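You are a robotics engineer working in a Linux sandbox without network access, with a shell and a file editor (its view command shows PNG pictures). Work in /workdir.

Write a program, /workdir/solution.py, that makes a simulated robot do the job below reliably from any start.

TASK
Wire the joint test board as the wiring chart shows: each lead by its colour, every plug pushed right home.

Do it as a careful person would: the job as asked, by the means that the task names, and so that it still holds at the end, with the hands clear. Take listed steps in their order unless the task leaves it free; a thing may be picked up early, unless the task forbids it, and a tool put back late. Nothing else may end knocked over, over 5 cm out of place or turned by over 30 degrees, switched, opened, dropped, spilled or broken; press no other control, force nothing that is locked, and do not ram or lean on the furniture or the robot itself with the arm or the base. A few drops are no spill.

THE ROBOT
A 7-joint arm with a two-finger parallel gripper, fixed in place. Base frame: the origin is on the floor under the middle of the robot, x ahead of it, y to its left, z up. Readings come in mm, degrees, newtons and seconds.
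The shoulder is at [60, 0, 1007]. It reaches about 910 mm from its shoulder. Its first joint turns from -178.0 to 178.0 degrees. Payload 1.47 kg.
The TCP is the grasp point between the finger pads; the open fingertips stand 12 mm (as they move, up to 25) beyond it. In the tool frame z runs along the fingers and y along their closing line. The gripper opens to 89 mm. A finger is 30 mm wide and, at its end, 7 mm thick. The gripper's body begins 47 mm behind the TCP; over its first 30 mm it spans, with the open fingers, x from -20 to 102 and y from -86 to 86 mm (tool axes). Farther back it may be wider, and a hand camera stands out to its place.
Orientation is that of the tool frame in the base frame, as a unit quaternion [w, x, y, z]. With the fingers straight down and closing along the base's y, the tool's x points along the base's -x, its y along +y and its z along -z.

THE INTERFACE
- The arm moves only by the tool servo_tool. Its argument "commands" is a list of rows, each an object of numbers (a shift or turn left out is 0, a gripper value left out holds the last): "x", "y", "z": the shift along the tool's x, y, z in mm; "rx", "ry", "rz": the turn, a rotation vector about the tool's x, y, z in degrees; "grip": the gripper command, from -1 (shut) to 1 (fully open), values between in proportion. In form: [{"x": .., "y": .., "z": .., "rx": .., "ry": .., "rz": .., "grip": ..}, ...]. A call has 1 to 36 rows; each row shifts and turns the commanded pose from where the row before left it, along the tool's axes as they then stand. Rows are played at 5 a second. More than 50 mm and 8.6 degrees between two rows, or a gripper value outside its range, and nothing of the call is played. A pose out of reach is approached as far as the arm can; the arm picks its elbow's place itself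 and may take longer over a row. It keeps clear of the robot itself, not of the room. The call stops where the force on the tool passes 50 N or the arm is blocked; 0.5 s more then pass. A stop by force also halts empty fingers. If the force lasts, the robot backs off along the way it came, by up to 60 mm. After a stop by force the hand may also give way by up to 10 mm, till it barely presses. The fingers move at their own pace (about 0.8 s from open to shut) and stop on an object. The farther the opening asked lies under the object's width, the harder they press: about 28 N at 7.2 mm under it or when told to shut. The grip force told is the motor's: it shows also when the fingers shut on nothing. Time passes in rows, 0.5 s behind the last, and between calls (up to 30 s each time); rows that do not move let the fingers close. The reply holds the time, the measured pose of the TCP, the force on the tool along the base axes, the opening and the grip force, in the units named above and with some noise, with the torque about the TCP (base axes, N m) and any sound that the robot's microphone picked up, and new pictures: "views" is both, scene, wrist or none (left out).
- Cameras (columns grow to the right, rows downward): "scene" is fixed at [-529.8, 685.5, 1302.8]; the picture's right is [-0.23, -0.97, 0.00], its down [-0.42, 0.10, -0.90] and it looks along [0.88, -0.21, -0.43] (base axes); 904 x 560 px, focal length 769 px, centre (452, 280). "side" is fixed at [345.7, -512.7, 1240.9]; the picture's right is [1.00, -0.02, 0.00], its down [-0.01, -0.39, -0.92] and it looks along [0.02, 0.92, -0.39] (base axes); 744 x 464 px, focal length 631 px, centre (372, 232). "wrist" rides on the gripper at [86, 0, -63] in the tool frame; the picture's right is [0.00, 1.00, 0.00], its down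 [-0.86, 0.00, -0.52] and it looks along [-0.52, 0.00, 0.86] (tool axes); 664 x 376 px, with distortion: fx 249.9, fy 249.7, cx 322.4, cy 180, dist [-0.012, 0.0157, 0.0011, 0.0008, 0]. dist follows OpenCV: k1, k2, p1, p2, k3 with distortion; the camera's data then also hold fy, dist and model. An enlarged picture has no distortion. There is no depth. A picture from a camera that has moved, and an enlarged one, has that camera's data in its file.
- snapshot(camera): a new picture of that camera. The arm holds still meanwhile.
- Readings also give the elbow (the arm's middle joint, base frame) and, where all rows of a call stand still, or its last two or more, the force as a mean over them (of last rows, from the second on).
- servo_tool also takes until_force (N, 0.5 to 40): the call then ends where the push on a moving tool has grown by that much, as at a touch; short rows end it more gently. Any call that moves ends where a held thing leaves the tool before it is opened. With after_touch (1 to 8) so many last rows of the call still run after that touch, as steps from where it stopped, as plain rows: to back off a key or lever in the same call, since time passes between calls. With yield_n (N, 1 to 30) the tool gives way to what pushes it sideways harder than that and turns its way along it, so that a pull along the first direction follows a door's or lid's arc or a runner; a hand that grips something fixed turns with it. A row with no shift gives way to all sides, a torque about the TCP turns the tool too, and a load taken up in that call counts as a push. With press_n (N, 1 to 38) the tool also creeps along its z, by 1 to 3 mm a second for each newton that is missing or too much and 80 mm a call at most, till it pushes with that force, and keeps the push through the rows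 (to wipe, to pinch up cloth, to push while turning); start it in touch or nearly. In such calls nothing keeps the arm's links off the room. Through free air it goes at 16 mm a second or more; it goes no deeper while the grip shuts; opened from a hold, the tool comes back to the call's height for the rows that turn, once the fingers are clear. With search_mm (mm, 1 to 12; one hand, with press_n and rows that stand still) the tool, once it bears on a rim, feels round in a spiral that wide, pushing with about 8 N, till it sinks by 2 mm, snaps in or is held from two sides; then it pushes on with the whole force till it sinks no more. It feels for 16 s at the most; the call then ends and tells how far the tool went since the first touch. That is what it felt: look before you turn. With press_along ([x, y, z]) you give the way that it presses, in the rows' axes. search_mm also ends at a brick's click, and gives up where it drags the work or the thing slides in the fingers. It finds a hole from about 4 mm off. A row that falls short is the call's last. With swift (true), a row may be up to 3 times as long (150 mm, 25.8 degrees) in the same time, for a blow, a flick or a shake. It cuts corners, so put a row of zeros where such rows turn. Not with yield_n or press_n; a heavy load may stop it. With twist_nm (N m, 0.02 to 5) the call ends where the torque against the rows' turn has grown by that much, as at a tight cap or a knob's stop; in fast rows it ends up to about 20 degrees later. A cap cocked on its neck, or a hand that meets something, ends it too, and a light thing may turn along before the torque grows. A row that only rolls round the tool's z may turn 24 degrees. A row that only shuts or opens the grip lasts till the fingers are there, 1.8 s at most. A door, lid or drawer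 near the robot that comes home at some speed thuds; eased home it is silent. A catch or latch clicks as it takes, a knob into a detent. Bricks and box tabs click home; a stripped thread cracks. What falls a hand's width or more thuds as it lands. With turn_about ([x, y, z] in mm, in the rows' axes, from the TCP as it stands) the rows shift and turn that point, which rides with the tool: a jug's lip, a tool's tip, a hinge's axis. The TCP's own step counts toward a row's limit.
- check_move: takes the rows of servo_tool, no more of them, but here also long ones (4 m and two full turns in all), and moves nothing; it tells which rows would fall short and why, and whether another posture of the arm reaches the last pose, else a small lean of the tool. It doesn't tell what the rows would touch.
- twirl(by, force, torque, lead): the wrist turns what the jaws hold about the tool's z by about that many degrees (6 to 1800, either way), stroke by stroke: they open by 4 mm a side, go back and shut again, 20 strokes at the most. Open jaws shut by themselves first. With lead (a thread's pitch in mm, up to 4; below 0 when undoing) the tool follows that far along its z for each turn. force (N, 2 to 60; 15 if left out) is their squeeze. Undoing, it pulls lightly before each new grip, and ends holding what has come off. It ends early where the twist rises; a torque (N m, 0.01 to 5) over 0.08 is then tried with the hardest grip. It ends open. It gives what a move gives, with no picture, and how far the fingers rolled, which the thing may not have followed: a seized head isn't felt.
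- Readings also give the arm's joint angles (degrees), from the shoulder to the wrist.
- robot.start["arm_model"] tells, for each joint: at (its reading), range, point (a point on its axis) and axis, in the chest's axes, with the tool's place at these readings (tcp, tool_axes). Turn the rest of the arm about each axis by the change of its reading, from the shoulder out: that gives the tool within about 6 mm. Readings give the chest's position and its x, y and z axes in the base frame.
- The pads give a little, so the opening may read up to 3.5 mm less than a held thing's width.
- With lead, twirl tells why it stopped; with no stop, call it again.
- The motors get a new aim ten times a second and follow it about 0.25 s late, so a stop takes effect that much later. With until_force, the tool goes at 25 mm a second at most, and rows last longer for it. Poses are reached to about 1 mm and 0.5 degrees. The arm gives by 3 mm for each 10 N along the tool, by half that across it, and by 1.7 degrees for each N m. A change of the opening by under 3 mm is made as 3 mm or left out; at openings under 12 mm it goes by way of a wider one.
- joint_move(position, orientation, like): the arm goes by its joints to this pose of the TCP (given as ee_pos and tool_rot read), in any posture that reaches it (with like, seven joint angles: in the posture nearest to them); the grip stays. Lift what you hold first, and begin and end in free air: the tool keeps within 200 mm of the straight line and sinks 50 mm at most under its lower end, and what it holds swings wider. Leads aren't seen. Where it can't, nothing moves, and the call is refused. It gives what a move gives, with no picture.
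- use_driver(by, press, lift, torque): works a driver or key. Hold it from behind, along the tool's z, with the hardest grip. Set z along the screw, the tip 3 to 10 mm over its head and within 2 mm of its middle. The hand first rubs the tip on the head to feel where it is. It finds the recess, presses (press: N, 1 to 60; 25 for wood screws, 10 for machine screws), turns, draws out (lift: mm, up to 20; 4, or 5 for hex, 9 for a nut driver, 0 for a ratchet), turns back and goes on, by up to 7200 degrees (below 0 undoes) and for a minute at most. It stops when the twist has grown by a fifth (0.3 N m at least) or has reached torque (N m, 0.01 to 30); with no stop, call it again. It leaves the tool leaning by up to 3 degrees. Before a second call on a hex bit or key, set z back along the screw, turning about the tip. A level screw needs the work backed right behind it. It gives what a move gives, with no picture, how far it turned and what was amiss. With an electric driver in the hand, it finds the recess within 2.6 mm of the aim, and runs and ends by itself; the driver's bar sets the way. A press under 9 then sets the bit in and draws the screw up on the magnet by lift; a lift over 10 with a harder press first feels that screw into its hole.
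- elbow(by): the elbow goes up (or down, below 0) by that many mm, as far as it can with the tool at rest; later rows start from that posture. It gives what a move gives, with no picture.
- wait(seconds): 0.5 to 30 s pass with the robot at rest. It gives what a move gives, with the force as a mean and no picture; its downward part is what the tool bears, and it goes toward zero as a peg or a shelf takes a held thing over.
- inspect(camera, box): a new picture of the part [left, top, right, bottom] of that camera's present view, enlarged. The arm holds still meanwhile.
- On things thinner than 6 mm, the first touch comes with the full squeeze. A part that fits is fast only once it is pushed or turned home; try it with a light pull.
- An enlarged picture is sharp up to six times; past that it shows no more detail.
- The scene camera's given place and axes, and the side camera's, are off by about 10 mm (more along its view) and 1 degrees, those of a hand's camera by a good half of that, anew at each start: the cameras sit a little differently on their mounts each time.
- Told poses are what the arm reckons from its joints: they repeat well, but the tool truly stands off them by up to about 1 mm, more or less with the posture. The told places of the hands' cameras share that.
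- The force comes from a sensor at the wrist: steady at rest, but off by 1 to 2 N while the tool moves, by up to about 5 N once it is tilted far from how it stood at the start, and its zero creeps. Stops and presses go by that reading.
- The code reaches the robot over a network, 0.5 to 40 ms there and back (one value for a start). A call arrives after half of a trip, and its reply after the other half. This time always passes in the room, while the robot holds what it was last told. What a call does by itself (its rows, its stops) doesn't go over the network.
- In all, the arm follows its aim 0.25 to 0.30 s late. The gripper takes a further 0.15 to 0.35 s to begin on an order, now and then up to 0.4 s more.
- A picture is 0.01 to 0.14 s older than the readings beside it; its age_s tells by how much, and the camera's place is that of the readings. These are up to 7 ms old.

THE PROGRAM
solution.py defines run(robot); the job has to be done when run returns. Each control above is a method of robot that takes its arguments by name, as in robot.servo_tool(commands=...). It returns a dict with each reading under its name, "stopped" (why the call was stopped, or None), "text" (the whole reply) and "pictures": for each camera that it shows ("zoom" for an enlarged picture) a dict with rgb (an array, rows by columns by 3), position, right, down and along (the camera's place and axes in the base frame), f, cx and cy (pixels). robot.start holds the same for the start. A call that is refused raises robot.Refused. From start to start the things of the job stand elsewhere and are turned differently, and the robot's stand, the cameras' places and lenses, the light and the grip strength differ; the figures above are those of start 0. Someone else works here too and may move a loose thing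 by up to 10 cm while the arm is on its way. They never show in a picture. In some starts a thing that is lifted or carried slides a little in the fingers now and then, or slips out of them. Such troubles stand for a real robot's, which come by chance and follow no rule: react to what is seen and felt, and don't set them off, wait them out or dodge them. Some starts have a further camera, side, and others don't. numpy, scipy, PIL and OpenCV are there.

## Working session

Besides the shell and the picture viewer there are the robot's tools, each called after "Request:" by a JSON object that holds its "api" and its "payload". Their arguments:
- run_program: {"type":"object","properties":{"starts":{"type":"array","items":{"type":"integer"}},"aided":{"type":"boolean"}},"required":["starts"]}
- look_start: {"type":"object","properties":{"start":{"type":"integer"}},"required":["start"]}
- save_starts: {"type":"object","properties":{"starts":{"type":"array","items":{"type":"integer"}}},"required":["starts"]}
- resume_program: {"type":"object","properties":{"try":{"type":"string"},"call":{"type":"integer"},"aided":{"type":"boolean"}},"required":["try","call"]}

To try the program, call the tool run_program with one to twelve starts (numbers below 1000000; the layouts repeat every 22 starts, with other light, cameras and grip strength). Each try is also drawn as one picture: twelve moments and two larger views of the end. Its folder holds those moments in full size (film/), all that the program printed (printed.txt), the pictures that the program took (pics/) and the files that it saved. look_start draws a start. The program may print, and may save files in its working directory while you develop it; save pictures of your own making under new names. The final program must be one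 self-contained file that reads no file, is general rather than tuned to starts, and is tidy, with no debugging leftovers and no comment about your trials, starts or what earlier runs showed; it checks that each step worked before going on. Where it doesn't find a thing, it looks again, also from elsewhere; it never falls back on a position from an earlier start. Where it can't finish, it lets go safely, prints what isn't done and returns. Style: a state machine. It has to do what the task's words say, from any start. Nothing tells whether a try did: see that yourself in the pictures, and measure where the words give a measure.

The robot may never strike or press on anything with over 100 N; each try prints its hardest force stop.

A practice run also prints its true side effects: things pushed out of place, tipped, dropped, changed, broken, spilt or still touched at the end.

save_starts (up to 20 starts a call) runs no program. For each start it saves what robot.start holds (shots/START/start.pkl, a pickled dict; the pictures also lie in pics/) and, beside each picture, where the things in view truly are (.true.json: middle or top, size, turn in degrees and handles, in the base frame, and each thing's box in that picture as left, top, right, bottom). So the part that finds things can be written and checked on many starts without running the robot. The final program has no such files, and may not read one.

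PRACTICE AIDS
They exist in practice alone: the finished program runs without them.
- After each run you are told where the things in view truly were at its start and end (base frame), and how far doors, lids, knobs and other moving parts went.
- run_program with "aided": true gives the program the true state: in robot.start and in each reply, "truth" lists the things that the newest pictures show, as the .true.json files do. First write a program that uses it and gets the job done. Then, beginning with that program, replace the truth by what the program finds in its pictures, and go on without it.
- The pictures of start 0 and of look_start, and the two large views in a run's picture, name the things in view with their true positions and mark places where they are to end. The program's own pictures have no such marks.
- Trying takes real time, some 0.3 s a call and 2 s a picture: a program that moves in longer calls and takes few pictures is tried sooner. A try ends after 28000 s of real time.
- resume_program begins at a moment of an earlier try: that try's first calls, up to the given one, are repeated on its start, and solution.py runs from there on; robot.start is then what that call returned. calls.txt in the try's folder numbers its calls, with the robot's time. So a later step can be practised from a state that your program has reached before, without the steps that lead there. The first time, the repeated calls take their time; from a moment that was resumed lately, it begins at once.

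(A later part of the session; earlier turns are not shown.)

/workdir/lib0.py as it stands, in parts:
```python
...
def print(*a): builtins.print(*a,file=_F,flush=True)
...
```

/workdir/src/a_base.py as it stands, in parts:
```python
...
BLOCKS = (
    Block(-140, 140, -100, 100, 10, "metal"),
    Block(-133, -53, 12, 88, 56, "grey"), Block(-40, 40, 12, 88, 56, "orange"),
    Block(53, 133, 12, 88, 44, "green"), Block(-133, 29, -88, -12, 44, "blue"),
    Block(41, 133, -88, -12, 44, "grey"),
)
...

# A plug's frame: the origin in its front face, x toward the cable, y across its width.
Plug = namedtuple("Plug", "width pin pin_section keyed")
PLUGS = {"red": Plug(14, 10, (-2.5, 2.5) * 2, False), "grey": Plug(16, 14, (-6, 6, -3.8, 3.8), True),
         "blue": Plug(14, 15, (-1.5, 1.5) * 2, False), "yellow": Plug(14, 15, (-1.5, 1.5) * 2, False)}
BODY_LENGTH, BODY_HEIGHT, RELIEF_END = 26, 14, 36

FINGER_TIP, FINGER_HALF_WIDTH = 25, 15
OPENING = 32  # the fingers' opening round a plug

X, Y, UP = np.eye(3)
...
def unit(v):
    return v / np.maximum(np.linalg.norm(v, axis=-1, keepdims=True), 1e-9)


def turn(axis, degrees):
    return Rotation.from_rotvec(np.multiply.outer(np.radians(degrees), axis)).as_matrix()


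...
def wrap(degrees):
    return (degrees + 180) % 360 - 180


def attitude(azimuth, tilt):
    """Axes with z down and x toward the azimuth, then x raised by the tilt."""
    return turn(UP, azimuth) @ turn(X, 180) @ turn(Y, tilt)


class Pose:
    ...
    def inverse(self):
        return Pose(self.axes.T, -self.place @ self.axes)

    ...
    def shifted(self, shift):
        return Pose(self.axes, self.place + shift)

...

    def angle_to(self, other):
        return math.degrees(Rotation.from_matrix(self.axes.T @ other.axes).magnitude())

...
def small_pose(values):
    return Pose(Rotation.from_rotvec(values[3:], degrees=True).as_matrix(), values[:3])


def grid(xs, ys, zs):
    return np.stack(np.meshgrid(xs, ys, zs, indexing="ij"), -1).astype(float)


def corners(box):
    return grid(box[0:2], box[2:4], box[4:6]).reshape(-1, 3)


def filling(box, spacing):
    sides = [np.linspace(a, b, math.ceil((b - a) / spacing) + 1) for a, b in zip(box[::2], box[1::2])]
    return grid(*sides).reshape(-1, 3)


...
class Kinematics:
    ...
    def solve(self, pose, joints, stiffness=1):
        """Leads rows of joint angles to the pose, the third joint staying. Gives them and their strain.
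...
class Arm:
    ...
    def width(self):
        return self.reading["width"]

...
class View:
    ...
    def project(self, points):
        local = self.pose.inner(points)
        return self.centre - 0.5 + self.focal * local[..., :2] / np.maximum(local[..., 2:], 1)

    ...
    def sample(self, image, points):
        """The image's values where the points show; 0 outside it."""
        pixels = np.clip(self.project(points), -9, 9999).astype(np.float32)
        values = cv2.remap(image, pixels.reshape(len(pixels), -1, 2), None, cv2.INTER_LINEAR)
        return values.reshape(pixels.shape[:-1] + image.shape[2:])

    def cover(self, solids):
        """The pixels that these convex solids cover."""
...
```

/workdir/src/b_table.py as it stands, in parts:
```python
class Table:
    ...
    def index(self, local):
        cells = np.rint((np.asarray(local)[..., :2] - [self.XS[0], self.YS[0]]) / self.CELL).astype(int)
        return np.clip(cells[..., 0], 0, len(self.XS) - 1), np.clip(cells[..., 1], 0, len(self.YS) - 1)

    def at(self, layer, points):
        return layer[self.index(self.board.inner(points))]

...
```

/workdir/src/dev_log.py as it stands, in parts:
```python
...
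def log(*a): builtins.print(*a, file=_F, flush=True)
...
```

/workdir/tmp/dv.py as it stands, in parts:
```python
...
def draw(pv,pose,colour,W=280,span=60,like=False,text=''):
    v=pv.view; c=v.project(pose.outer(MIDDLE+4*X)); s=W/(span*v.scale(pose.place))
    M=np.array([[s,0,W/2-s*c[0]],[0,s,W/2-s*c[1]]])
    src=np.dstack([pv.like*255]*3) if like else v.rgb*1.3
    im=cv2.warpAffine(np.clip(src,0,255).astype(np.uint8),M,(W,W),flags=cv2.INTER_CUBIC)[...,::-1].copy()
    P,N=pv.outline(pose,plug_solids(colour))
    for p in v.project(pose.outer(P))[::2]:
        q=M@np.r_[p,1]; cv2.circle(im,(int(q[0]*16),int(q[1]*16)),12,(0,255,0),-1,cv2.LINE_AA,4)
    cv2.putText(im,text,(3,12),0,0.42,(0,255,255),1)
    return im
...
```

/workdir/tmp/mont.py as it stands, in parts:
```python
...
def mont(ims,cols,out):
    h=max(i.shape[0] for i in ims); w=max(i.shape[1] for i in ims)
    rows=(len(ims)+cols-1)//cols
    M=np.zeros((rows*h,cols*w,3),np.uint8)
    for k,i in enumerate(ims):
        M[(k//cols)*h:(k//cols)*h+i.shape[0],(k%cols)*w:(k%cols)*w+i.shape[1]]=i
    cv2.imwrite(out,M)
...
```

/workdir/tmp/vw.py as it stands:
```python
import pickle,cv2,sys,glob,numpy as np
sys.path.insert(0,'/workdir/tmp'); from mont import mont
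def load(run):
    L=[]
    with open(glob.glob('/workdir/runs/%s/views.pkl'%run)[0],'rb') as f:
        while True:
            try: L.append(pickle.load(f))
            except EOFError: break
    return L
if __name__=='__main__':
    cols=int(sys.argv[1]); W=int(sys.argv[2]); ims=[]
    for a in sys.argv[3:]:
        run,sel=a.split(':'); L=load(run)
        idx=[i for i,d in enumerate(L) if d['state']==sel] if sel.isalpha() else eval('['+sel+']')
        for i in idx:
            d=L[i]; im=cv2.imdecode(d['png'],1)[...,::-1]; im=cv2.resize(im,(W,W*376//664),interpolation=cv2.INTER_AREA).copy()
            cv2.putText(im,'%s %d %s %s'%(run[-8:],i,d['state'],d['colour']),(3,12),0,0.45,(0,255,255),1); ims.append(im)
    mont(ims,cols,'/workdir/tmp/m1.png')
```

```bash
cd /workdir && python3 - <<'E'
s=open('src/a_base.py').read()
a=s.index("# A plug's frame"); b=s.index('FINGER_TIP, FINGER')
s=s[:a]+'''# A plug's frame: the origin in its front face, x toward the cable, y across its width.
Plug = namedtuple("Plug", "colour width height pin pin_width pin_height keyed")
PLUGS = {plug.colour: plug for plug in (
    Plug("red", 14, 14, 10, 5, 5, False), Plug("grey", 16, 14, 14, 12, 7.6, True),
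    Plug("yellow", 14, 14, 15, 3, 3, False), Plug("blue", 14, 14, 15, 3, 3, False))}
BODY_LENGTH, RELIEF_END = 26, 36
MIDDLE = np.array([BODY_LENGTH / 2, 0, 0])

'''+s[b:]
s=s.replace('''def turn(axis, degrees):''','''def ramp(values, zero, one):
    return np.clip((values - zero) / (one - zero), 0, 1)


def turn(axis, degrees):''')
s=s.replace('''    def angle_to(self''','''    def turned(self, axis, degrees, pivot=np.zeros(3)):
        """Turned about one of its own axes, through a point of its own."""
        rotation = turn(axis, degrees)
        return self @ Pose(rotation, pivot - rotation @ pivot)

    def angle_to(self''')
open('src/a_base.py','w').write(s)
E
cat > src/c_plugs.py <<'E'


# --------------------------------------------------------------------------------- the plugs

PLUG_HUES = {"red": (-25, 13), "yellow": (36, 64), "blue": (205, 245)}
Fit = namedtuple("Fit", "score pose scores")  # scores: for each view, the share of the outline that meets an edge


def sideways(plug):
    """The same plug, with its frame rolled by a quarter turn."""
    return plug._replace(width=plug.height, height=plug.width, pin_width=plug.pin_height, pin_height=plug.pin_width)


class PlugView:
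    """A view, with a measure for each pixel of how much it looks like one kind of plug."""

    def __init__(self, view, plug, board, held=False):
        self.view, self.plug, self.held = view, plug, held
        rgb = cv2.GaussianBlur(view.rgb, (0, 0), 0.8) + 1
        hue, saturation, value = cv2.split(cv2.cvtColor(rgb, cv2.COLOR_RGB2HSV))
        if plug.colour in PLUG_HUES:
            low, high = PLUG_HUES[plug.colour]
            like = ramp(np.abs(wrap(hue - (low + high) / 2)) - (high - low) / 2, 3, -3) * ramp(saturation, 0.36, 0.52)
            layers = np.sqrt(rgb)
        else:  # grey is bluer than the table, shadows included, and less blue than the mat
            tint = cv2.GaussianBlur(np.log(rgb[..., 2] / rgb[..., 0]), (0, 0), 0.8).clip(-0.1, 0.25)
            like = ramp(value, 145, 125) * ramp(value, 20, 35) * ramp(saturation, 0.4, 0.3)
            if not held:
                like *= ramp(tint, -0.025, 0.02) * ramp(tint, 0.16, 0.12)
                like[view.cover([board.outer(corners(BLOCKS[0][:4] + (0, BLOCKS[0].top)))])] *= 0.6
            layers = np.dstack([np.sqrt(rgb.sum(2)), (4 if held else 12) * tint])
        for block in BLOCKS:
            if block.colour == plug.colour and not held:  # before a module of its colour, a plug is the brighter
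                top, whole = (view.cover([board.outer(corners(block[:4] + (bottom, block.top)))])
                              for bottom in (block.top, BLOCKS[0].top))
                if top.any():
                    like[whole] *= ramp(value[whole] / np.median(value[top]), 1.0, 1.15)
        self.like = like
        self.layers = np.dstack([like, layers])

        radius, circle = 2.6, turn(X, np.arange(0, 360, 30)) @ Y
        half = np.array([BODY_LENGTH, plug.width, plug.height]) / 2 - radius
        body = MIDDLE + corners((-1, 1) * 3)[:, None] * half + radius * unit(filling((-1, 1) * 3, 1))
        rim = RELIEF_END * X + 2.8 * circle
        self.solids = (body.reshape(-1, 3), np.r_[BODY_LENGTH * X + 4.4 * circle, rim], rim,
                       np.r_[RELIEF_END * X + 2.4 * circle, (RELIEF_END + 15) * X + 4 * circle],
                       corners((-1, 0, -0.5, 0.5, -0.5, 0.5)) * (plug.pin - 1.7, plug.pin_width, plug.pin_height))

    def thickness(self, place):
        """High where the likeness forms a blob of a plug's size."""
        like, scale = self.like * self.view.clear, self.view.scale(place)
        return cv2.GaussianBlur(like, (0, 0), 4 * scale) - cv2.GaussianBlur(like, (0, 0), 12 * scale)

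    def rough_match(self, middles, axes):
        """For each middle and each axis, how well a plug there fills the likeness."""
        inside = [(along, side, 0) for along in range(-10, 11, 5) for side in (-4.5, 0, 4.5)]
        inside += [(along, 0, 0) for along in range(16, 32, 3)]
        outside = [(along, side, 0) for along in (-10, 0, 10) for side in (-12.5, 12.5)]
        outside += [(along, side, 4) for along in (22, 30) for side in (-7, 7)] + [(-13, -4, -10), (-13, 4, -10)]
        ray = unit(middles[0] - self.view.pose.place)
        across = unit(np.cross(axes, ray))
        frames = np.stack([axes, across, np.cross(ray, across)], 1)
        within, without = (self.view.sample(self.like, middles[:, None, None] + np.array(pattern) @ frames).mean(-1)
                           for pattern in (inside, outside))
        return within - without

    def overlap(self, one, other):
        apart = np.subtract(*self.view.project([one.outer(MIDDLE), other.outer(MIDDLE)]))
        return np.linalg.norm(apart) < 13 * self.view.scale(one.place)

    def outline(self, pose):
        """Points of the plug's outline and their outward normals, in the plug's frame."""
        camera = pose.inner(self.view.pose.place)
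        hulls = []
        for solid in self.solids:
            pixels = self.view.project(pose.outer(solid)).astype(np.float32)
            ring = solid[cv2.convexHull(pixels, returnPoints=False)[:, 0]]
            ring = np.r_[ring, ring[:1]]
            hulls.append((ring, unit(np.cross(ring[1:] - camera, ring[:-1] - camera))))
        body, relief, rim, cable, pin = hulls
        shown = [(body, [relief, cable]), (relief, [cable] if camera[0] > 50 else [cable, body])]
        shown += [(pin, [body])] * self.plug.keyed + [(rim, [cable])] * self.held
        parts = []
        for (ring, normals), covers in shown:
            run = np.r_[0, np.linalg.norm(np.diff(ring, axis=0), axis=1).cumsum()]
            stations = np.arange(0.4, run[-1], 0.8)
            points = np.transpose([np.interp(stations, run, values) for values in ring.T])
            free = np.all([((points - camera) @ cover.T).max(1) > 0 for _, cover in covers], 0)
            if self.held:  # the pads mirror the plug's flanks
                free &= (np.abs(points[:, 1]) < self.plug.width / 2 - 0.6) | (points[:, 0] > BODY_LENGTH - 4)
            parts.append(np.c_[points, normals[np.searchsorted(run, stations) - 1]][free])
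        return np.hsplit(np.concatenate(parts), 2)

    def edges(self, pose, points, normals, reach):
        """For each outline point: how far off its edge is, how clear that edge is, and whether it is in sight."""
        steps = np.linspace(-reach, reach, 21)
        gap = max(1.2 / self.view.scale(pose.place), reach / 8)
        offsets = np.add.outer([-gap, gap, -gap - 0.7, gap + 0.7], steps)
        near, far, inner, outer = self.view.sample(
            self.layers, pose.outer(points[:, None] + offsets[:, None, :, None] * normals[:, None]))
        change = np.linalg.norm((far - near)[..., 1:], axis=-1)
        fitting = (0.15 + 0.85 * inner[..., 0]) * (1 - 0.55 * outer[..., 0])
        if self.held:
            fitting = np.where(points[:, :1] > BODY_LENGTH - 0.1, 1, 1 - 0.7 * outer[..., 0] * (points[:, :1] < 4))
        strength = change / (change + 1.2) * np.where(points[:, :1] < -0.5, 0.8, fitting)
        weights = strength ** 4 * np.exp(-2 * (steps / reach) ** 2)
        total = weights.sum(1) + 1e-12
        in_sight = self.view.sample(self.view.clear, pose.outer(points)[None])[0] + self.held > 0.9
        return weights @ steps / total, (weights * strength).sum(1) / total, in_sight


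def fit_plug(views, guess, slack=(5, 5, 5, 30, 20, 20), reach=4):
    """Draws the plug's outline onto its edges in the views.

    slack tells how far the guess may be off, along and about the plug's axes.
    """
    pose, centred = guess, Pose(np.eye(3), MIDDLE)
    shifts = np.zeros((len(views), 3))  # each view may be off by a little of its own
    prior = 1 / np.r_[slack, [0.6] * shifts.size] ** 2
    for reach in np.geomspace(reach, 0.9, 14):
        rows, misses, weights, scores = [], [], [], []
        for view, shift, slot in zip(views, shifts, np.eye(len(views)) * (len(views) > 1)):
            shown = pose.shifted(pose.axes @ shift)
            points, normals = view.outline(shown)
            miss, strength, in_sight = view.edges(shown, points, normals, reach)
            rows.append(np.c_[normals, np.radians(np.cross(points - MIDDLE, normals)), np.kron(slot, normals)])
            misses.append(miss)
            weights.append(in_sight * ramp(strength, 0.05, 0.5) / (4 * miss ** 2 + 0.44 * reach ** 2))
            met = ramp(strength, 0.05, 0.45) * ramp(np.abs(miss), 0.7, 0.2)
            scores.append(met @ in_sight / max(in_sight.sum(), 0.7 * len(met)))
        rows, misses, weights = map(np.concatenate, (rows, misses, weights))
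        moved = (guess @ centred).inverse() @ pose @ centred
        so_far = np.r_[moved.place, Rotation.from_matrix(moved.axes).as_rotvec(degrees=True), shifts.ravel()]
        step = np.linalg.solve(rows.T * weights @ rows + np.diag(prior), rows.T * weights @ misses - prior * so_far)
        pose = pose @ centred @ small_pose(step[:6]) @ centred.inverse()
        shifts += step[6:].reshape(-1, 3)
    return Fit(np.mean(scores), pose, scores)


def best_fit(fits):
    return max(fits, key=lambda fit: fit.score)


def fit_any_roll(views, guess):
    return best_fit(fit_plug(views, guess.turned(X, roll)) for roll in range(0, 180 if views[0].plug.keyed else 90, 30))


def fit_held(view, guess):
    """Fits a plug between the fingers, where it may have slid and turned about their closing line."""
    across = unit(np.cross(guess.axes[:, 1], guess.outer(MIDDLE) - view.view.pose.place))
    fits = [fit_plug([view], guess.turned(Y, angle, MIDDLE).shifted(shift * across), (1.5, 2, 1.5, 1, 8, 1), 2.5)
            for angle in (0, -8, 8, -18, 18) for shift in (0, -2.5, 2.5, -6, 6)]
    return max(fits, key=lambda fit: fit.score - fit.pose.angle_to(guess) / 200)


def find_plugs(views, table, place, span):
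    """Fits of the plugs that the views show within span mm round the place, the clearest first."""
    plug = views[0].plug

    def afloat(middles, axes):
        """How unlikely it is that a plug lies there, by its height over what would bear it."""
        along = np.array([-plug.pin, 2, BODY_LENGTH - 2]) - MIDDLE[0]
        points = middles[..., None, :] + along[:, None] * axes[..., None, :]
        depths = np.hypot(axes[..., :1], axes[..., 1:2]) * [plug.pin_height, plug.height, plug.height] / 2
        lowest = (points[..., 2] - depths - table.top - table.at(table.ground, points)).min(-1)
        return 0.3 * ramp(lowest, -3, -12) + 0.15 * ramp(lowest, 3, 25)

    steps = np.arange(-span / 2, span / 2, 3)
    space = grid(place[0] + steps, place[1] + steps, table.top + np.arange(5, 100, 3))
    blobs = np.min([view.view.sample(view.thickness(place), space) for view in views], 0)
    blobs *= space[..., 2] > table.top + table.at(table.ground, space[:, :, :1]) + 2
    peaks = (blobs == ndimage.maximum_filter(blobs, 5)) & (blobs > 0.22)
    frames = np.array([attitude(azimuth, lean) for lean in range(-15, 90, 15)
                       for azimuth in np.arange(0, 360, 12 / math.cos(math.radians(lean)))])
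    axes = frames[:, :, 0]
    guesses = []
    for peak in space[peaks][np.argsort(-blobs[peaks])[:14]]:
        middles = peak + filling((-4, 4) * 3, 4)
        match = np.mean([view.rough_match(middles, axes) for view in views], 0) - afloat(middles[:, None], axes)
        for _ in range(3):
            middle, frame = np.unravel_index(match.argmax(), match.shape)
            guesses.append((match.max(), Pose(frames[frame], middles[middle] - frames[frame] @ MIDDLE)))
            match[:, axes @ axes[frame] > 0.85] = 0
    guesses.sort(key=lambda guess: -guess[0])
    fits = [fit_plug(views, guess, reach=5) for match, guess in guesses[:14] if match > 0.4]
    fits = [fit._replace(score=fit.score - afloat(fit.pose.outer(MIDDLE), fit.pose.axes[:, 0])) for fit in fits]
    found = []
    for fit in sorted(fits, key=lambda fit: -fit.score):
        if fit.score > 0.45 and not any(view.overlap(fit.pose, other.pose) for view in views for other in found):
            found.append(fit_any_roll(views, fit.pose))
    return [fit for fit in found if fit.score > 0.56]
E
cd tmp; sed -i 's/P,N=pv.outline(pose,plug_solids(colour))/P,N=pv.outline(pose)/' dv.py; cat > t12.py <<'E'
from dv import *
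cal=pickle.load(open('cal.pkl','rb')); ims=[]
def th(h): return np.degrees(np.arcsin(-h.axes[2,0]))
for r in sys.argv[1:]:
    L=load(r); b=Pose(*cal[r][0]); e=Pose(*cal[r][1])
    for i,d in enumerate(L):
        if d['state']!='insert' or L[i-1]['state']=='insert': continue
        c=d['colour']; tool=Pose(*d['tool']); v=view(d,e); pv=PlugView(v,PLUGS[c],b,True)
        t=min([t for t in d['truth'] if t['name']==c+' plug'],key=lambda t:np.linalg.norm(t['centre']-tool.place))
        nom=Pose(*L[i-1]['held']) if L[i-1]['held'] else Pose(*d['held']); t0=time.time()
        s,p,_=fit_held(pv,tool@nom); p2=fit_held(pv,(tool@nom).turned(Y,9,MIDDLE).shifted(tool.axes@[3,1,-1])).pose
        h=tool.inverse()@p; ctr=p.outer([18-PLUGS[c].pin/2,0,0])
        print(r[-2:],i,c,'s %.2f'%s,'err',tool.inner(ctr)-tool.inner(t['centre']),'tilt %.1f true %s'%(np.degrees(np.arccos(p.axes[2,0])),t['tilt']),'theta %.1f'%th(h),'perturbed: %.1f'%p.angle_to(p2),p.inner(p2.outer([-14,0,0]))-[-14,0,0])
        ims.append(draw(pv,p,c,290,span=36,text='%s %d %.2f'%(r[-2:],i,s)))
print(time.time()-t0)
mont(ims[:36],6,'m1.png')
E
python3 t12.py 012_start0 012_start12 012_start21
```

```text
t0 10 red s 0.99 err [ 0.5 -1.4 -0.6] tilt 1.0 true 0 theta 20.0 perturbed: 0.5 [ 1.6  0.1 -0.5]
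t0 15 red s 0.99 err [ 1.1 -2.  -0.2] tilt 0.8 true 1 theta 21.9 perturbed: 21.7 [ 6.5  0.6 13.5]
t0 20 grey s 0.83 err [ 0.1 -2.1 -0.2] tilt 0.5 true 0 theta 19.7 perturbed: 12.7 [2.3 2.5 0.9]
t0 28 grey s 0.81 err [ 0.1 -1.9  0.3] tilt 0.8 true 1 theta 21.8 perturbed: 30.2 [10.3  2.  18.2]
t0 33 blue s 0.96 err [ 0.7 -1.9 -1.3] tilt 1.0 true 0 theta 14.3 perturbed: 26.2 [2.3 0.3 7.7]
t0 40 blue s 0.98 err [ 0.4 -1.4 -0.2] tilt 0.9 true 0 theta 21.3 perturbed: 0.8 [ 2.2 -0.2 -0.6]
t0 45 yellow s 0.99 err [ 0.2 -1.7 -0.1] tilt 1.1 true 1 theta 20.0 perturbed: 0.6 [ 1.8  0.  -0.5]
12 13 red s 0.99 err [-0.2 -0.  -0.7] tilt 0.6 true 0 theta 23.4 perturbed: 0.3 [ 1.2  0.  -0.4]
12 18 red s 0.96 err [ 0.  -1.  -0.2] tilt 0.2 true 0 theta 21.8 perturbed: 0.5 [ 1.7 -0.1 -0.4]
12 26 grey s 0.81 err [-0.9  0.2 -0.7] tilt 0.9 true 1 theta 23.4 perturbed: 0.4 [ 1.4  0.  -0.4]
12 56 blue s 0.94 err [-0.3  0.2 -1.2] tilt 3.4 true 3 theta 18.3 perturbed: 0.5 [ 1.5  0.  -0.5]
12 61 blue s 0.90 err [-0.7 -0.8 -0.3] tilt 1.2 true 1 theta 24.4 perturbed: 0.8 [ 1.7  0.1 -0.3]
12 66 yellow s 0.98 err [-0.6 -0.4 -0.4] tilt 4.9 true 4 theta 18.4 perturbed: 0.7 [ 1.8  0.  -0.5]
12 71 yellow s 0.96 err [-1.3 -0.  -0.4] tilt 1.3 true 1 theta 22.5 perturbed: 0.6 [ 1.7  0.  -0.3]
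21 12 red s 0.99 err [ 1.4 -1.6 -0.4] tilt 0.4 true 1 theta 23.7 perturbed: 0.5 [ 1.6  0.  -0.3]
21 17 red s 0.99 err [ 1.6 -1.   0.5] tilt 0.5 true 1 theta 21.9 perturbed: 0.5 [ 1.7  0.  -0.4]
21 22 grey s 0.79 err [ 0.6 -0.8 -0.4] tilt 0.2 true 0 theta 23.7 perturbed: 18.5 [2.1 1.1 1. ]
21 34 grey s 0.81 err [0.  0.1 1.3] tilt 0.8 true 2 theta 33.6 perturbed: 0.4 [ 2.   0.  -0.2]
21 39 blue s 0.97 err [ 1.1 -1.6 -1. ] tilt 0.6 true 0 theta 22.5 perturbed: 0.7 [ 2.1  0.1 -0.4]
21 73 yellow s 0.98 err [ 0.6 -1.3  0.2] tilt 0.9 true 1 theta 22.9 perturbed: 0.5 [ 1.8  0.  -0.4]
21 83 yellow s 0.99 err [ 0.7 -1.6 -0.1] tilt 0.4 true 1 theta 21.7 perturbed: 0.7 [ 2.1  0.  -0.5]
21 91 yellow s 0.75 err [-0.8 -0.7 -1.7] tilt 42.4 true 147 theta 24.1 perturbed: 25.6 [ 8.  -0.2 15.2]
1.2689332962036133
```

```bash
cd /workdir && cat mk.sh && wc -l src/*.py && cat src/a_base.py
```

```text
#!/bin/bash
# build solution.py from the sources plus optional dev hooks
cd /workdir/src; cat a_base.py b_table.py c_plugs.py d_job.py "$@" > ../solution.py
  438 src/a_base.py
   70 src/b_table.py
  191 src/c_plugs.py
  316 src/d_job.py
   51 src/dev_log.py
   33 src/dev_truth.py
 1099 total
"""Wires the joint test board as its chart shows.

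The board is measured with the wrist camera. Each lead is then wired plug by plug: find the
plug, pick it up, see how it sits in the fingers and press it into its socket until it snaps.
Lengths are in mm, angles in degrees, forces in N.
"""
import itertools
import math
from collections import Counter, namedtuple

import cv2
import numpy as np
from scipy import ndimage, optimize
from scipy.spatial.transform import Rotation

# The chart: the sockets of each lead. The front row comes first, as the other plug then comes
# to rest clear of the board.
WIRING = {
    "red": ("POWER", "24 V OUT"),
    "grey": ("DRIVE ENCODER", "JOINT ENCODER"),
    "blue": ("CH B", "FORCE"),
    "yellow": ("CH A", "CURRENT"),
}

# The board's frame: x to the right, y to the back, z up from the table.
SOCKETS = {
    "24 V OUT": (-93, 50, 56), "JOINT ENCODER": (0, 50, 56), "FORCE": (93, 50, 44),
    "POWER": (-106, -50, 44), "DRIVE ENCODER": (-52, -50, 44), "CURRENT": (2, -50, 44),
    "CH A": (64, -50, 44), "CH B": (110, -50, 44),
}
Block = namedtuple("Block", "x0 x1 y0 y1 top colour")
BLOCKS = (
    Block(-140, 140, -100, 100, 10, "metal"),
    Block(-133, -53, 12, 88, 56, "grey"), Block(-40, 40, 12, 88, 56, "orange"),
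    Block(53, 133, 12, 88, 44, "green"), Block(-133, 29, -88, -12, 44, "blue"),
    Block(41, 133, -88, -12, 44, "grey"),
)
PLATE = 21.4  # side of the pale square round each socket
MAT_HEIGHT = 8
TABLE_COLOUR = np.array([160, 155, 150])  # pictures are balanced to give the table this colour

# A plug's frame: the origin in its front face, x toward the cable, y across its width.
Plug = namedtuple("Plug", "colour width height pin pin_width pin_height keyed")
PLUGS = {plug.colour: plug for plug in (
    Plug("red", 14, 14, 10, 5, 5, False), Plug("grey", 16, 14, 14, 12, 7.6, True),
    Plug("yellow", 14, 14, 15, 3, 3, False), Plug("blue", 14, 14, 15, 3, 3, False))}
BODY_LENGTH, RELIEF_END = 26, 36
MIDDLE = np.array([BODY_LENGTH / 2, 0, 0])

FINGER_TIP, FINGER_HALF_WIDTH = 25, 15
OPENING = 32  # the fingers' opening round a plug

X, Y, UP = np.eye(3)


# ---------------------------------------------------------------------------------- geometry

def unit(v):
    return v / np.maximum(np.linalg.norm(v, axis=-1, keepdims=True), 1e-9)


def ramp(values, zero, one):
    return np.clip((values - zero) / (one - zero), 0, 1)


def turn(axis, degrees):
    return Rotation.from_rotvec(np.multiply.outer(np.radians(degrees), axis)).as_matrix()


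def heading(azimuth):
    return turn(UP, azimuth) @ X


def azimuth_of(v):
    return math.degrees(math.atan2(v[1], v[0]))


def wrap(degrees):
    return (degrees + 180) % 360 - 180


def attitude(azimuth, tilt):
    """Axes with z down and x toward the azimuth, then x raised by the tilt."""
    return turn(UP, azimuth) @ turn(X, 180) @ turn(Y, tilt)


class Pose:
    def __init__(self, axes, place):
        self.axes, self.place = np.asarray(axes, float), np.asarray(place, float)

    def __matmul__(self, other):
        return Pose(self.axes @ other.axes, self.outer(other.place))

    def inverse(self):
        return Pose(self.axes.T, -self.place @ self.axes)

    def outer(self, points):
        return np.asarray(points) @ self.axes.T + self.place

    def inner(self, points):
        return (np.asarray(points) - self.place) @ self.axes

    def shifted(self, shift):
        return Pose(self.axes, self.place + shift)

    def backed(self, distance):
        return self.shifted(-distance * self.axes[:, 2])

    def turned(self, axis, degrees, pivot=np.zeros(3)):
        """Turned about one of its own axes, through a point of its own."""
        rotation = turn(axis, degrees)
        return self @ Pose(rotation, pivot - rotation @ pivot)

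    def angle_to(self, other):
        return math.degrees(Rotation.from_matrix(self.axes.T @ other.axes).magnitude())

    @property
    def azimuth(self):
        return azimuth_of(self.axes[:, 1]) + 90


def small_pose(values):
    return Pose(Rotation.from_rotvec(values[3:], degrees=True).as_matrix(), values[:3])


def grid(xs, ys, zs):
    return np.stack(np.meshgrid(xs, ys, zs, indexing="ij"), -1).astype(float)


def corners(box):
    return grid(box[0:2], box[2:4], box[4:6]).reshape(-1, 3)


def filling(box, spacing):
    sides = [np.linspace(a, b, math.ceil((b - a) / spacing) + 1) for a, b in zip(box[::2], box[1::2])]
    return grid(*sides).reshape(-1, 3)


# ----------------------------------------------------------------------------------- the arm

def finger_boxes(opening):
    """The fingers and their links as boxes (x0, x1, y0, y1, z0, z1) in the tool's frame."""
    pad, half = opening / 2, FINGER_HALF_WIDTH
    right = [(-half, half, pad, pad + 7, 5, FINGER_TIP), (-half, half, pad, pad + 15, -22, 5),
             (-half, half, pad, pad + 28, -38, -20), (-half, half, pad, pad + 42, -50, -36)]
    return right + [(x0, x1, -y1, -y0, z0, z1) for x0, x1, y0, y1, z0, z1 in right]


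# The open hand as points: the fingers, then, with a margin, the body, its box, camera and wrist.
HAND = np.concatenate([filling(box, 5) for box in finger_boxes(OPENING)] + [filling(box, 12) for box in (
    (-23, 23, -58, 58, -65, -44), (-28, 28, -52, 52, -90, -65), (-35, 35, -50, 50, -120, -90),
    (-43, 43, -45, 45, -250, -120),
    (-57, -32, -21, 21, -119, -75), (66, 94, -16, 16, -97, -57), (80, 106, -16, 16, -97, -72),
    (30, 80, -10, 10, -120, -85))])


class Kinematics:
    """The arm's joints, to find postures that keep clear of their limits, the table and a straight wrist."""

    def __init__(self, start):
        model = start["arm_model"]
        chest = Pose(np.transpose(start["chest axes"]), start["chest position"])
        self.zero = np.array(model["at"])
        self.low, self.high = np.transpose(model["range"])
        self.points = chest.outer(model["point"])
        self.axes = unit(np.array(model["axis"]) @ chest.axes.T)
        self.tool = chest @ Pose(np.transpose(model["tool_axes"]), model["tcp"])
        self.shoulder = self.points[1]

    def bearing(self, place):
        return azimuth_of(place - self.shoulder)

    def forward(self, joints):
        """For each row of joint angles: the tool's axes and place, and each joint's point and axis."""
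        vectors = (self.axes * np.radians(joints - self.zero)[..., None]).reshape(-1, 3)
        turns = Rotation.from_rotvec(vectors).as_matrix().reshape(-1, 7, 3, 3)
        link, origin, points, axes = np.eye(3)[None], np.zeros((len(joints), 3)), [], []
        for point, axis, rotation in zip(self.points, self.axes, turns.swapaxes(0, 1)):
            points.append(origin + link @ point)
            link = link @ rotation
            axes.append(link @ axis)
            origin = points[-1] - link @ point
        return link @ self.tool.axes, origin + link @ self.tool.place, np.stack(points, 1), np.stack(axes, 1)

    def pose(self, joints):
        axes, place = self.forward(joints[None])[:2]
        return Pose(axes[0], place[0])

    def solve(self, pose, joints, stiffness=1):
        """Leads rows of joint angles to the pose, the third joint staying. Gives them and their strain.

        With little stiffness only the tool's place is met, and its axes go as they may.
        """
        for _ in range(24):
            tool_axes, place, points, axes = self.forward(joints)
            miss = np.c_[(pose.place - place) / 300,
                         stiffness * Rotation.from_matrix(pose.axes @ tool_axes.swapaxes(1, 2)).as_rotvec()]
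            columns = np.concatenate([np.cross(axes, place[:, None] - points) / 300, stiffness * axes], 2)
            columns[:, 2] = 0
            step = np.degrees(columns @ np.linalg.solve(
                columns.swapaxes(1, 2) @ columns + 1e-3 * np.eye(6), miss[..., None]))[..., 0]
            joints = joints + step / np.maximum(np.abs(step).max(1, keepdims=True) / 25, 1)
            joints = np.clip(joints, self.low + 2, self.high - 2)
        wrist = points[:, 5] - self.shoulder
        stretch = np.linalg.norm(wrist, axis=1)
        margin = np.minimum(joints - self.low, self.high - joints)
        strain = ((np.maximum(22 - margin, 0) ** 2).sum(1) / 12 + 0.4 * np.maximum(30 - np.abs(joints[:, 5]), 0)
                  + 8 * (joints[:, 5] < 0) + np.abs(joints[:, 2]) / 12 + np.maximum(-140 - wrist[:, 2], 0) / 3)
        possible = (np.abs(miss).max(1) < 4e-3) & (stretch > 228) & (stretch < 634) & (wrist[:, 2] > -185)
        return joints, np.where(possible, strain, np.inf)

    def posture(self, pose, near=None):
        """The joint angles that hold the pose most easily, and their strain: infinite if none do."""
        bearing = self.bearing(pose.backed(240).place)
        spin = -wrap(pose.azimuth - bearing)
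        seeds = [[bearing - 0.8 * swivel, 10, swivel, 120, roll, 60, np.clip(spin - roll, -170, 170)]
                 for swivel in range(-75, 76, 25) for roll in (0, -110, 110)]
        joints, strain = self.solve(pose, np.array(seeds))
        best = np.argmin(strain if near is None else strain + np.abs(joints - near).max(1) / 25)
        return joints[best], strain[best]


class Arm:
    def __init__(self, robot):
        self.robot = robot
        self.reading = robot.start
        self.kinematics = Kinematics(robot.start)
        self.wide = View(robot.start["pictures"]["wrist"])
        self.mount = self.pose.inverse() @ self.wide.pose
        self.mount_error = small_pose(np.zeros(6))
        self.gain = None

    @property
    def pose(self):
        w, x, y, z = self.reading["tool_rot"]
        return Pose(Rotation.from_quat([x, y, z, w]).as_matrix(), self.reading["ee_pos"])

    @property
    def width(self):
        return self.reading["width"]

    def reaches(self, *poses):
        return all(self.kinematics.posture(pose) is not None for pose in poses)

    def is_at(self, pose):
        return np.linalg.norm(pose.place - self.pose.place) < 4 and pose.angle_to(self.pose) < 3

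    def rows(self, start, end, step):
        """Rows along a straight line that never turn the wrist through its limit."""
        bearing = self.kinematics.bearing(start.place)
        sweep = wrap(self.kinematics.bearing(end.place) - bearing)
        spin = sweep + wrap(end.azimuth - bearing - sweep) - wrap(start.azimuth - bearing)
        rest = Rotation.from_matrix(start.axes.T @ turn(UP, -spin) @ end.axes).as_rotvec()
        count = math.ceil(max(np.linalg.norm(end.place - start.place) / step,
                              (abs(spin) + math.degrees(np.linalg.norm(rest))) / 8.4, 1))
        rows, last = [], start
        for share in np.arange(1, count + 1) / count:
            axes = turn(UP, share * spin) @ start.axes @ Rotation.from_rotvec(share * rest).as_matrix()
            pose = Pose(axes, start.place + share * (end.place - start.place))
            change = last.inverse() @ pose
            values = np.r_[change.place, Rotation.from_matrix(change.axes).as_rotvec(degrees=True)]
            rows.append(dict(zip(("x", "y", "z", "rx", "ry", "rz"), values.tolist())))
            last = pose
        return rows

    def move(self, *poses, step=45, opening=None, **options):
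        """Goes through the poses and tells whether the tool came to the last one."""
        path = (self.pose,) + poses
        rows = [row for start, end in zip(path, poses) for row in self.rows(start, end, step)]
        if opening is not None:
            rows[0]["grip"] = opening / 44.5 - 1
        for first in range(0, len(rows), 36):
            self.reading = self.robot.servo_tool(commands=rows[first:first + 36], **options)
            if self.reading["stopped"]:
                break
        return self.is_at(poses[-1])

    def jump(self, pose):
        """Goes by the joints, through free air, and ends with the elbow up."""
        joints = self.kinematics.posture(pose)
        if joints is None:
            return False
        x, y, z, w = Rotation.from_matrix(pose.axes).as_quat().tolist()
        try:
            self.reading = self.robot.joint_move(
                position=pose.place.tolist(), orientation=[w, x, y, z], like=joints.tolist())
        except self.robot.Refused:
            return self.move(pose)
        return self.is_at(pose)

    def grip(self, opening):
        self.reading = self.robot.servo_tool(commands=[{"grip": opening / 44.5 - 1}])

    def wait(self, seconds):
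        self.reading = self.robot.wait(seconds=seconds)

    def press_down(self, force, **options):
        """Presses straight down and tells whether something was heard to snap."""
        self.reading = self.robot.servo_tool(
            commands=[{}] * 4, press_n=force, press_along=(-UP @ self.pose.axes).tolist(), **options)
        return any(line.startswith("heard") and "snap" in line
                   for line in self.reading["text"].splitlines())

    def look(self, target=None, span=None):
        """A wrist picture, span mm wide round the target, or else the whole view."""
        height, width = self.wide.rgb.shape[:2]
        box = [0, 0, width, height]
        if target is not None:
            local = (self.pose @ self.mount).inner(target)
            half = min(self.wide.focal * span / 2 / local[2] / width, 0.5) * np.array([width, height])
            middle = self.wide.centre + self.wide.focal * local[:2] / local[2]
            middle = np.clip(middle, half, [width, height] - half)
            box = [int(v) for v in np.r_[middle - half, middle + half]]
        picture = self.robot.inspect(camera="wrist", box=box)["pictures"]["zoom"]
        view = View(picture, self.mount_error, self.gain)
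        view.clear[view.cover([self.pose.outer(corners(box)) for box in finger_boxes(self.width)])] = 0
        return view


# ---------------------------------------------------------------------------------- pictures

class View:
    """A picture and the pinhole camera that took it."""

    def __init__(self, picture, mount_error=None, gain=None):
        self.rgb = picture["rgb"].astype(np.float32)
        if gain is None:
            paleness = self.rgb.min(2)
            low, high = np.percentile(paleness, [80, 97])
            gain = TABLE_COLOUR / np.median(self.rgb[(paleness >= low) & (paleness <= high)], 0)
        self.gain = gain
        self.rgb *= gain
        self.told = Pose(np.transpose([picture[k] for k in ("right", "down", "along")]), picture["position"])
        self.pose = self.told if mount_error is None else self.told @ mount_error
        self.focal = picture["f"]
        self.centre = np.array([picture["cx"], picture["cy"]])
        self.clear = np.ones(self.rgb.shape[:2], np.float32)

    def project(self, points):
        local = self.pose.inner(points)
        return self.centre - 0.5 + self.focal * local[..., :2] / np.maximum(local[..., 2:], 1)

    def scale(self, point):
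        """Pixels for each mm at that point."""
        return self.focal / max(self.pose.inner(point)[2], 50)

    def sample(self, image, points):
        """The image's values where the points show; 0 outside it."""
        pixels = np.clip(self.project(points), -9, 9999).astype(np.float32)
        values = cv2.remap(image, pixels.reshape(len(pixels), -1, 2), None, cv2.INTER_LINEAR)
        return values.reshape(pixels.shape[:-1] + image.shape[2:])

    def cover(self, solids):
        """The pixels that these convex solids cover."""
        mask = np.zeros(self.clear.shape, np.uint8)
        for points in solids:
            if self.pose.inner(points)[:, 2].min() > 5:
                cv2.fillConvexPoly(mask, cv2.convexHull(self.project(points).astype(np.int32)), 1)
        return mask > 0


# --------------------------------------------------------------------------------- the board

MODULE_HUES = {"orange": (10, 34), "green": (100, 165), "blue": (205, 240)}


def spot_board(view, shoulder):
    """The board's rough pose from its three coloured modules, or None."""
    hsv = cv2.cvtColor(cv2.GaussianBlur(view.rgb, (0, 0), 1) / 255, cv2.COLOR_RGB2HSV)
    cell, top = 4, shoulder[2] - 208
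    steps = np.arange(-1000, 1000, cell)
    plane = grid(steps, steps, [top])[:, :, 0]
    blobs, model = [], []
    for block in BLOCKS:
        if block.colour not in MODULE_HUES:
            continue
        low, high = MODULE_HUES[block.colour]
        vivid = 0.55 if block.colour == "orange" else 0.33
        mask = (hsv[..., 0] > low) & (hsv[..., 0] < high) & (hsv[..., 1] > vivid) & (hsv[..., 2] > 0.13)
        mask = (view.sample(mask.astype(np.float32), plane) > 0.5).astype(np.uint8)
        mask = cv2.morphologyEx(mask, cv2.MORPH_CLOSE, np.ones((5, 5)))
        mask = cv2.morphologyEx(mask, cv2.MORPH_OPEN, np.ones((5, 5)))
        _, _, stats, middles = cv2.connectedComponentsWithStats(mask)
        share = stats[1:, 4] * cell ** 2 / ((block.x1 - block.x0) * (block.y1 - block.y0))
        blobs.append([complex(*(steps[0] + cell * m[::-1])) for m in middles[1:][(share > 0.12) & (share < 3)]])
        model.append(complex(block.x0 + block.x1, block.y0 + block.y1) / 2)
    model, best, pose = np.array(model), 45, None
    for seen in map(np.array, itertools.product(*blobs)):
        spin = np.vdot(model - model.mean(), seen - seen.mean())
        spin /= abs(spin)
        origin = seen.mean() - spin * model.mean()
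        misfit = np.abs(origin + spin * model - seen).max()
        if misfit < best:
            best, pose = misfit, Pose(turn(UP, np.angle(spin, deg=True)), [origin.real, origin.imag, top - 49])
    return pose


def find_plates(view, board, names, reach):
    """Where the socket plates show, within reach mm of where they should: {name: pixel}."""
    cell = 0.25
    steps = np.arange(-14, 14 + cell / 2, cell)
    ring = np.maximum.outer(np.abs(steps), np.abs(steps)) - PLATE / 2
    inside, outside = (ring < 0) & (ring > -2.5), (ring > 0) & (ring < 2.5)
    template = (inside / inside.sum() - outside / outside.sum()).astype(np.float32)
    steps = np.arange(-14 - reach, 14 + reach + cell / 2, cell)
    patch = grid(steps, steps, [0])[:, :, 0]
    paleness = view.rgb.min(2)
    found = {}
    for name in names:
        image = view.sample(paleness, board.outer(patch + SOCKETS[name]))
        response = cv2.matchTemplate(image, template, cv2.TM_CCORR)
        i, j = np.unravel_index(response.argmax(), response.shape)
        window = image[i:i + len(ring), j:j + len(ring)]
        pale, dark = np.percentile(window[inside & (ring < -1)], 3), np.percentile(window[outside & (ring > 1)], 90)
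        if pale > 1.25 * dark + 10 and min(i, j) > 0 and max(i, j) < len(response) - 1:
            peak = np.maximum(response - 0.93 * response[i, j], 0)
            shift = cell * np.array(ndimage.center_of_mass(peak)) - reach
            found[name] = view.project(board.outer(np.r_[shift, 0] + SOCKETS[name]))
    return found


def fit_board(board, sightings):
    """The board's pose, the camera's mounting error and the misfit in mm, from (view, plates) pairs."""
    def unpack(values):
        return board @ Pose(turn(UP, values[3]), values[:3]), small_pose(values[4:])

    def misses(values):
        pose, error = unpack(values)
        result = []
        for view, plates in sightings:
            view.pose = view.told @ error
            for name, pixel in plates.items():
                socket = pose.outer(SOCKETS[name])
                result.extend((view.project(socket) - pixel) / view.scale(socket))
        return np.r_[result, values[2] / 30, values[4:7] / 15, values[7:] / 2]

    fit = optimize.least_squares(misses, np.zeros(10), loss="soft_l1", f_scale=0.5)
    return unpack(fit.x) + (np.median(np.abs(misses(fit.x)[:-7])),)
```

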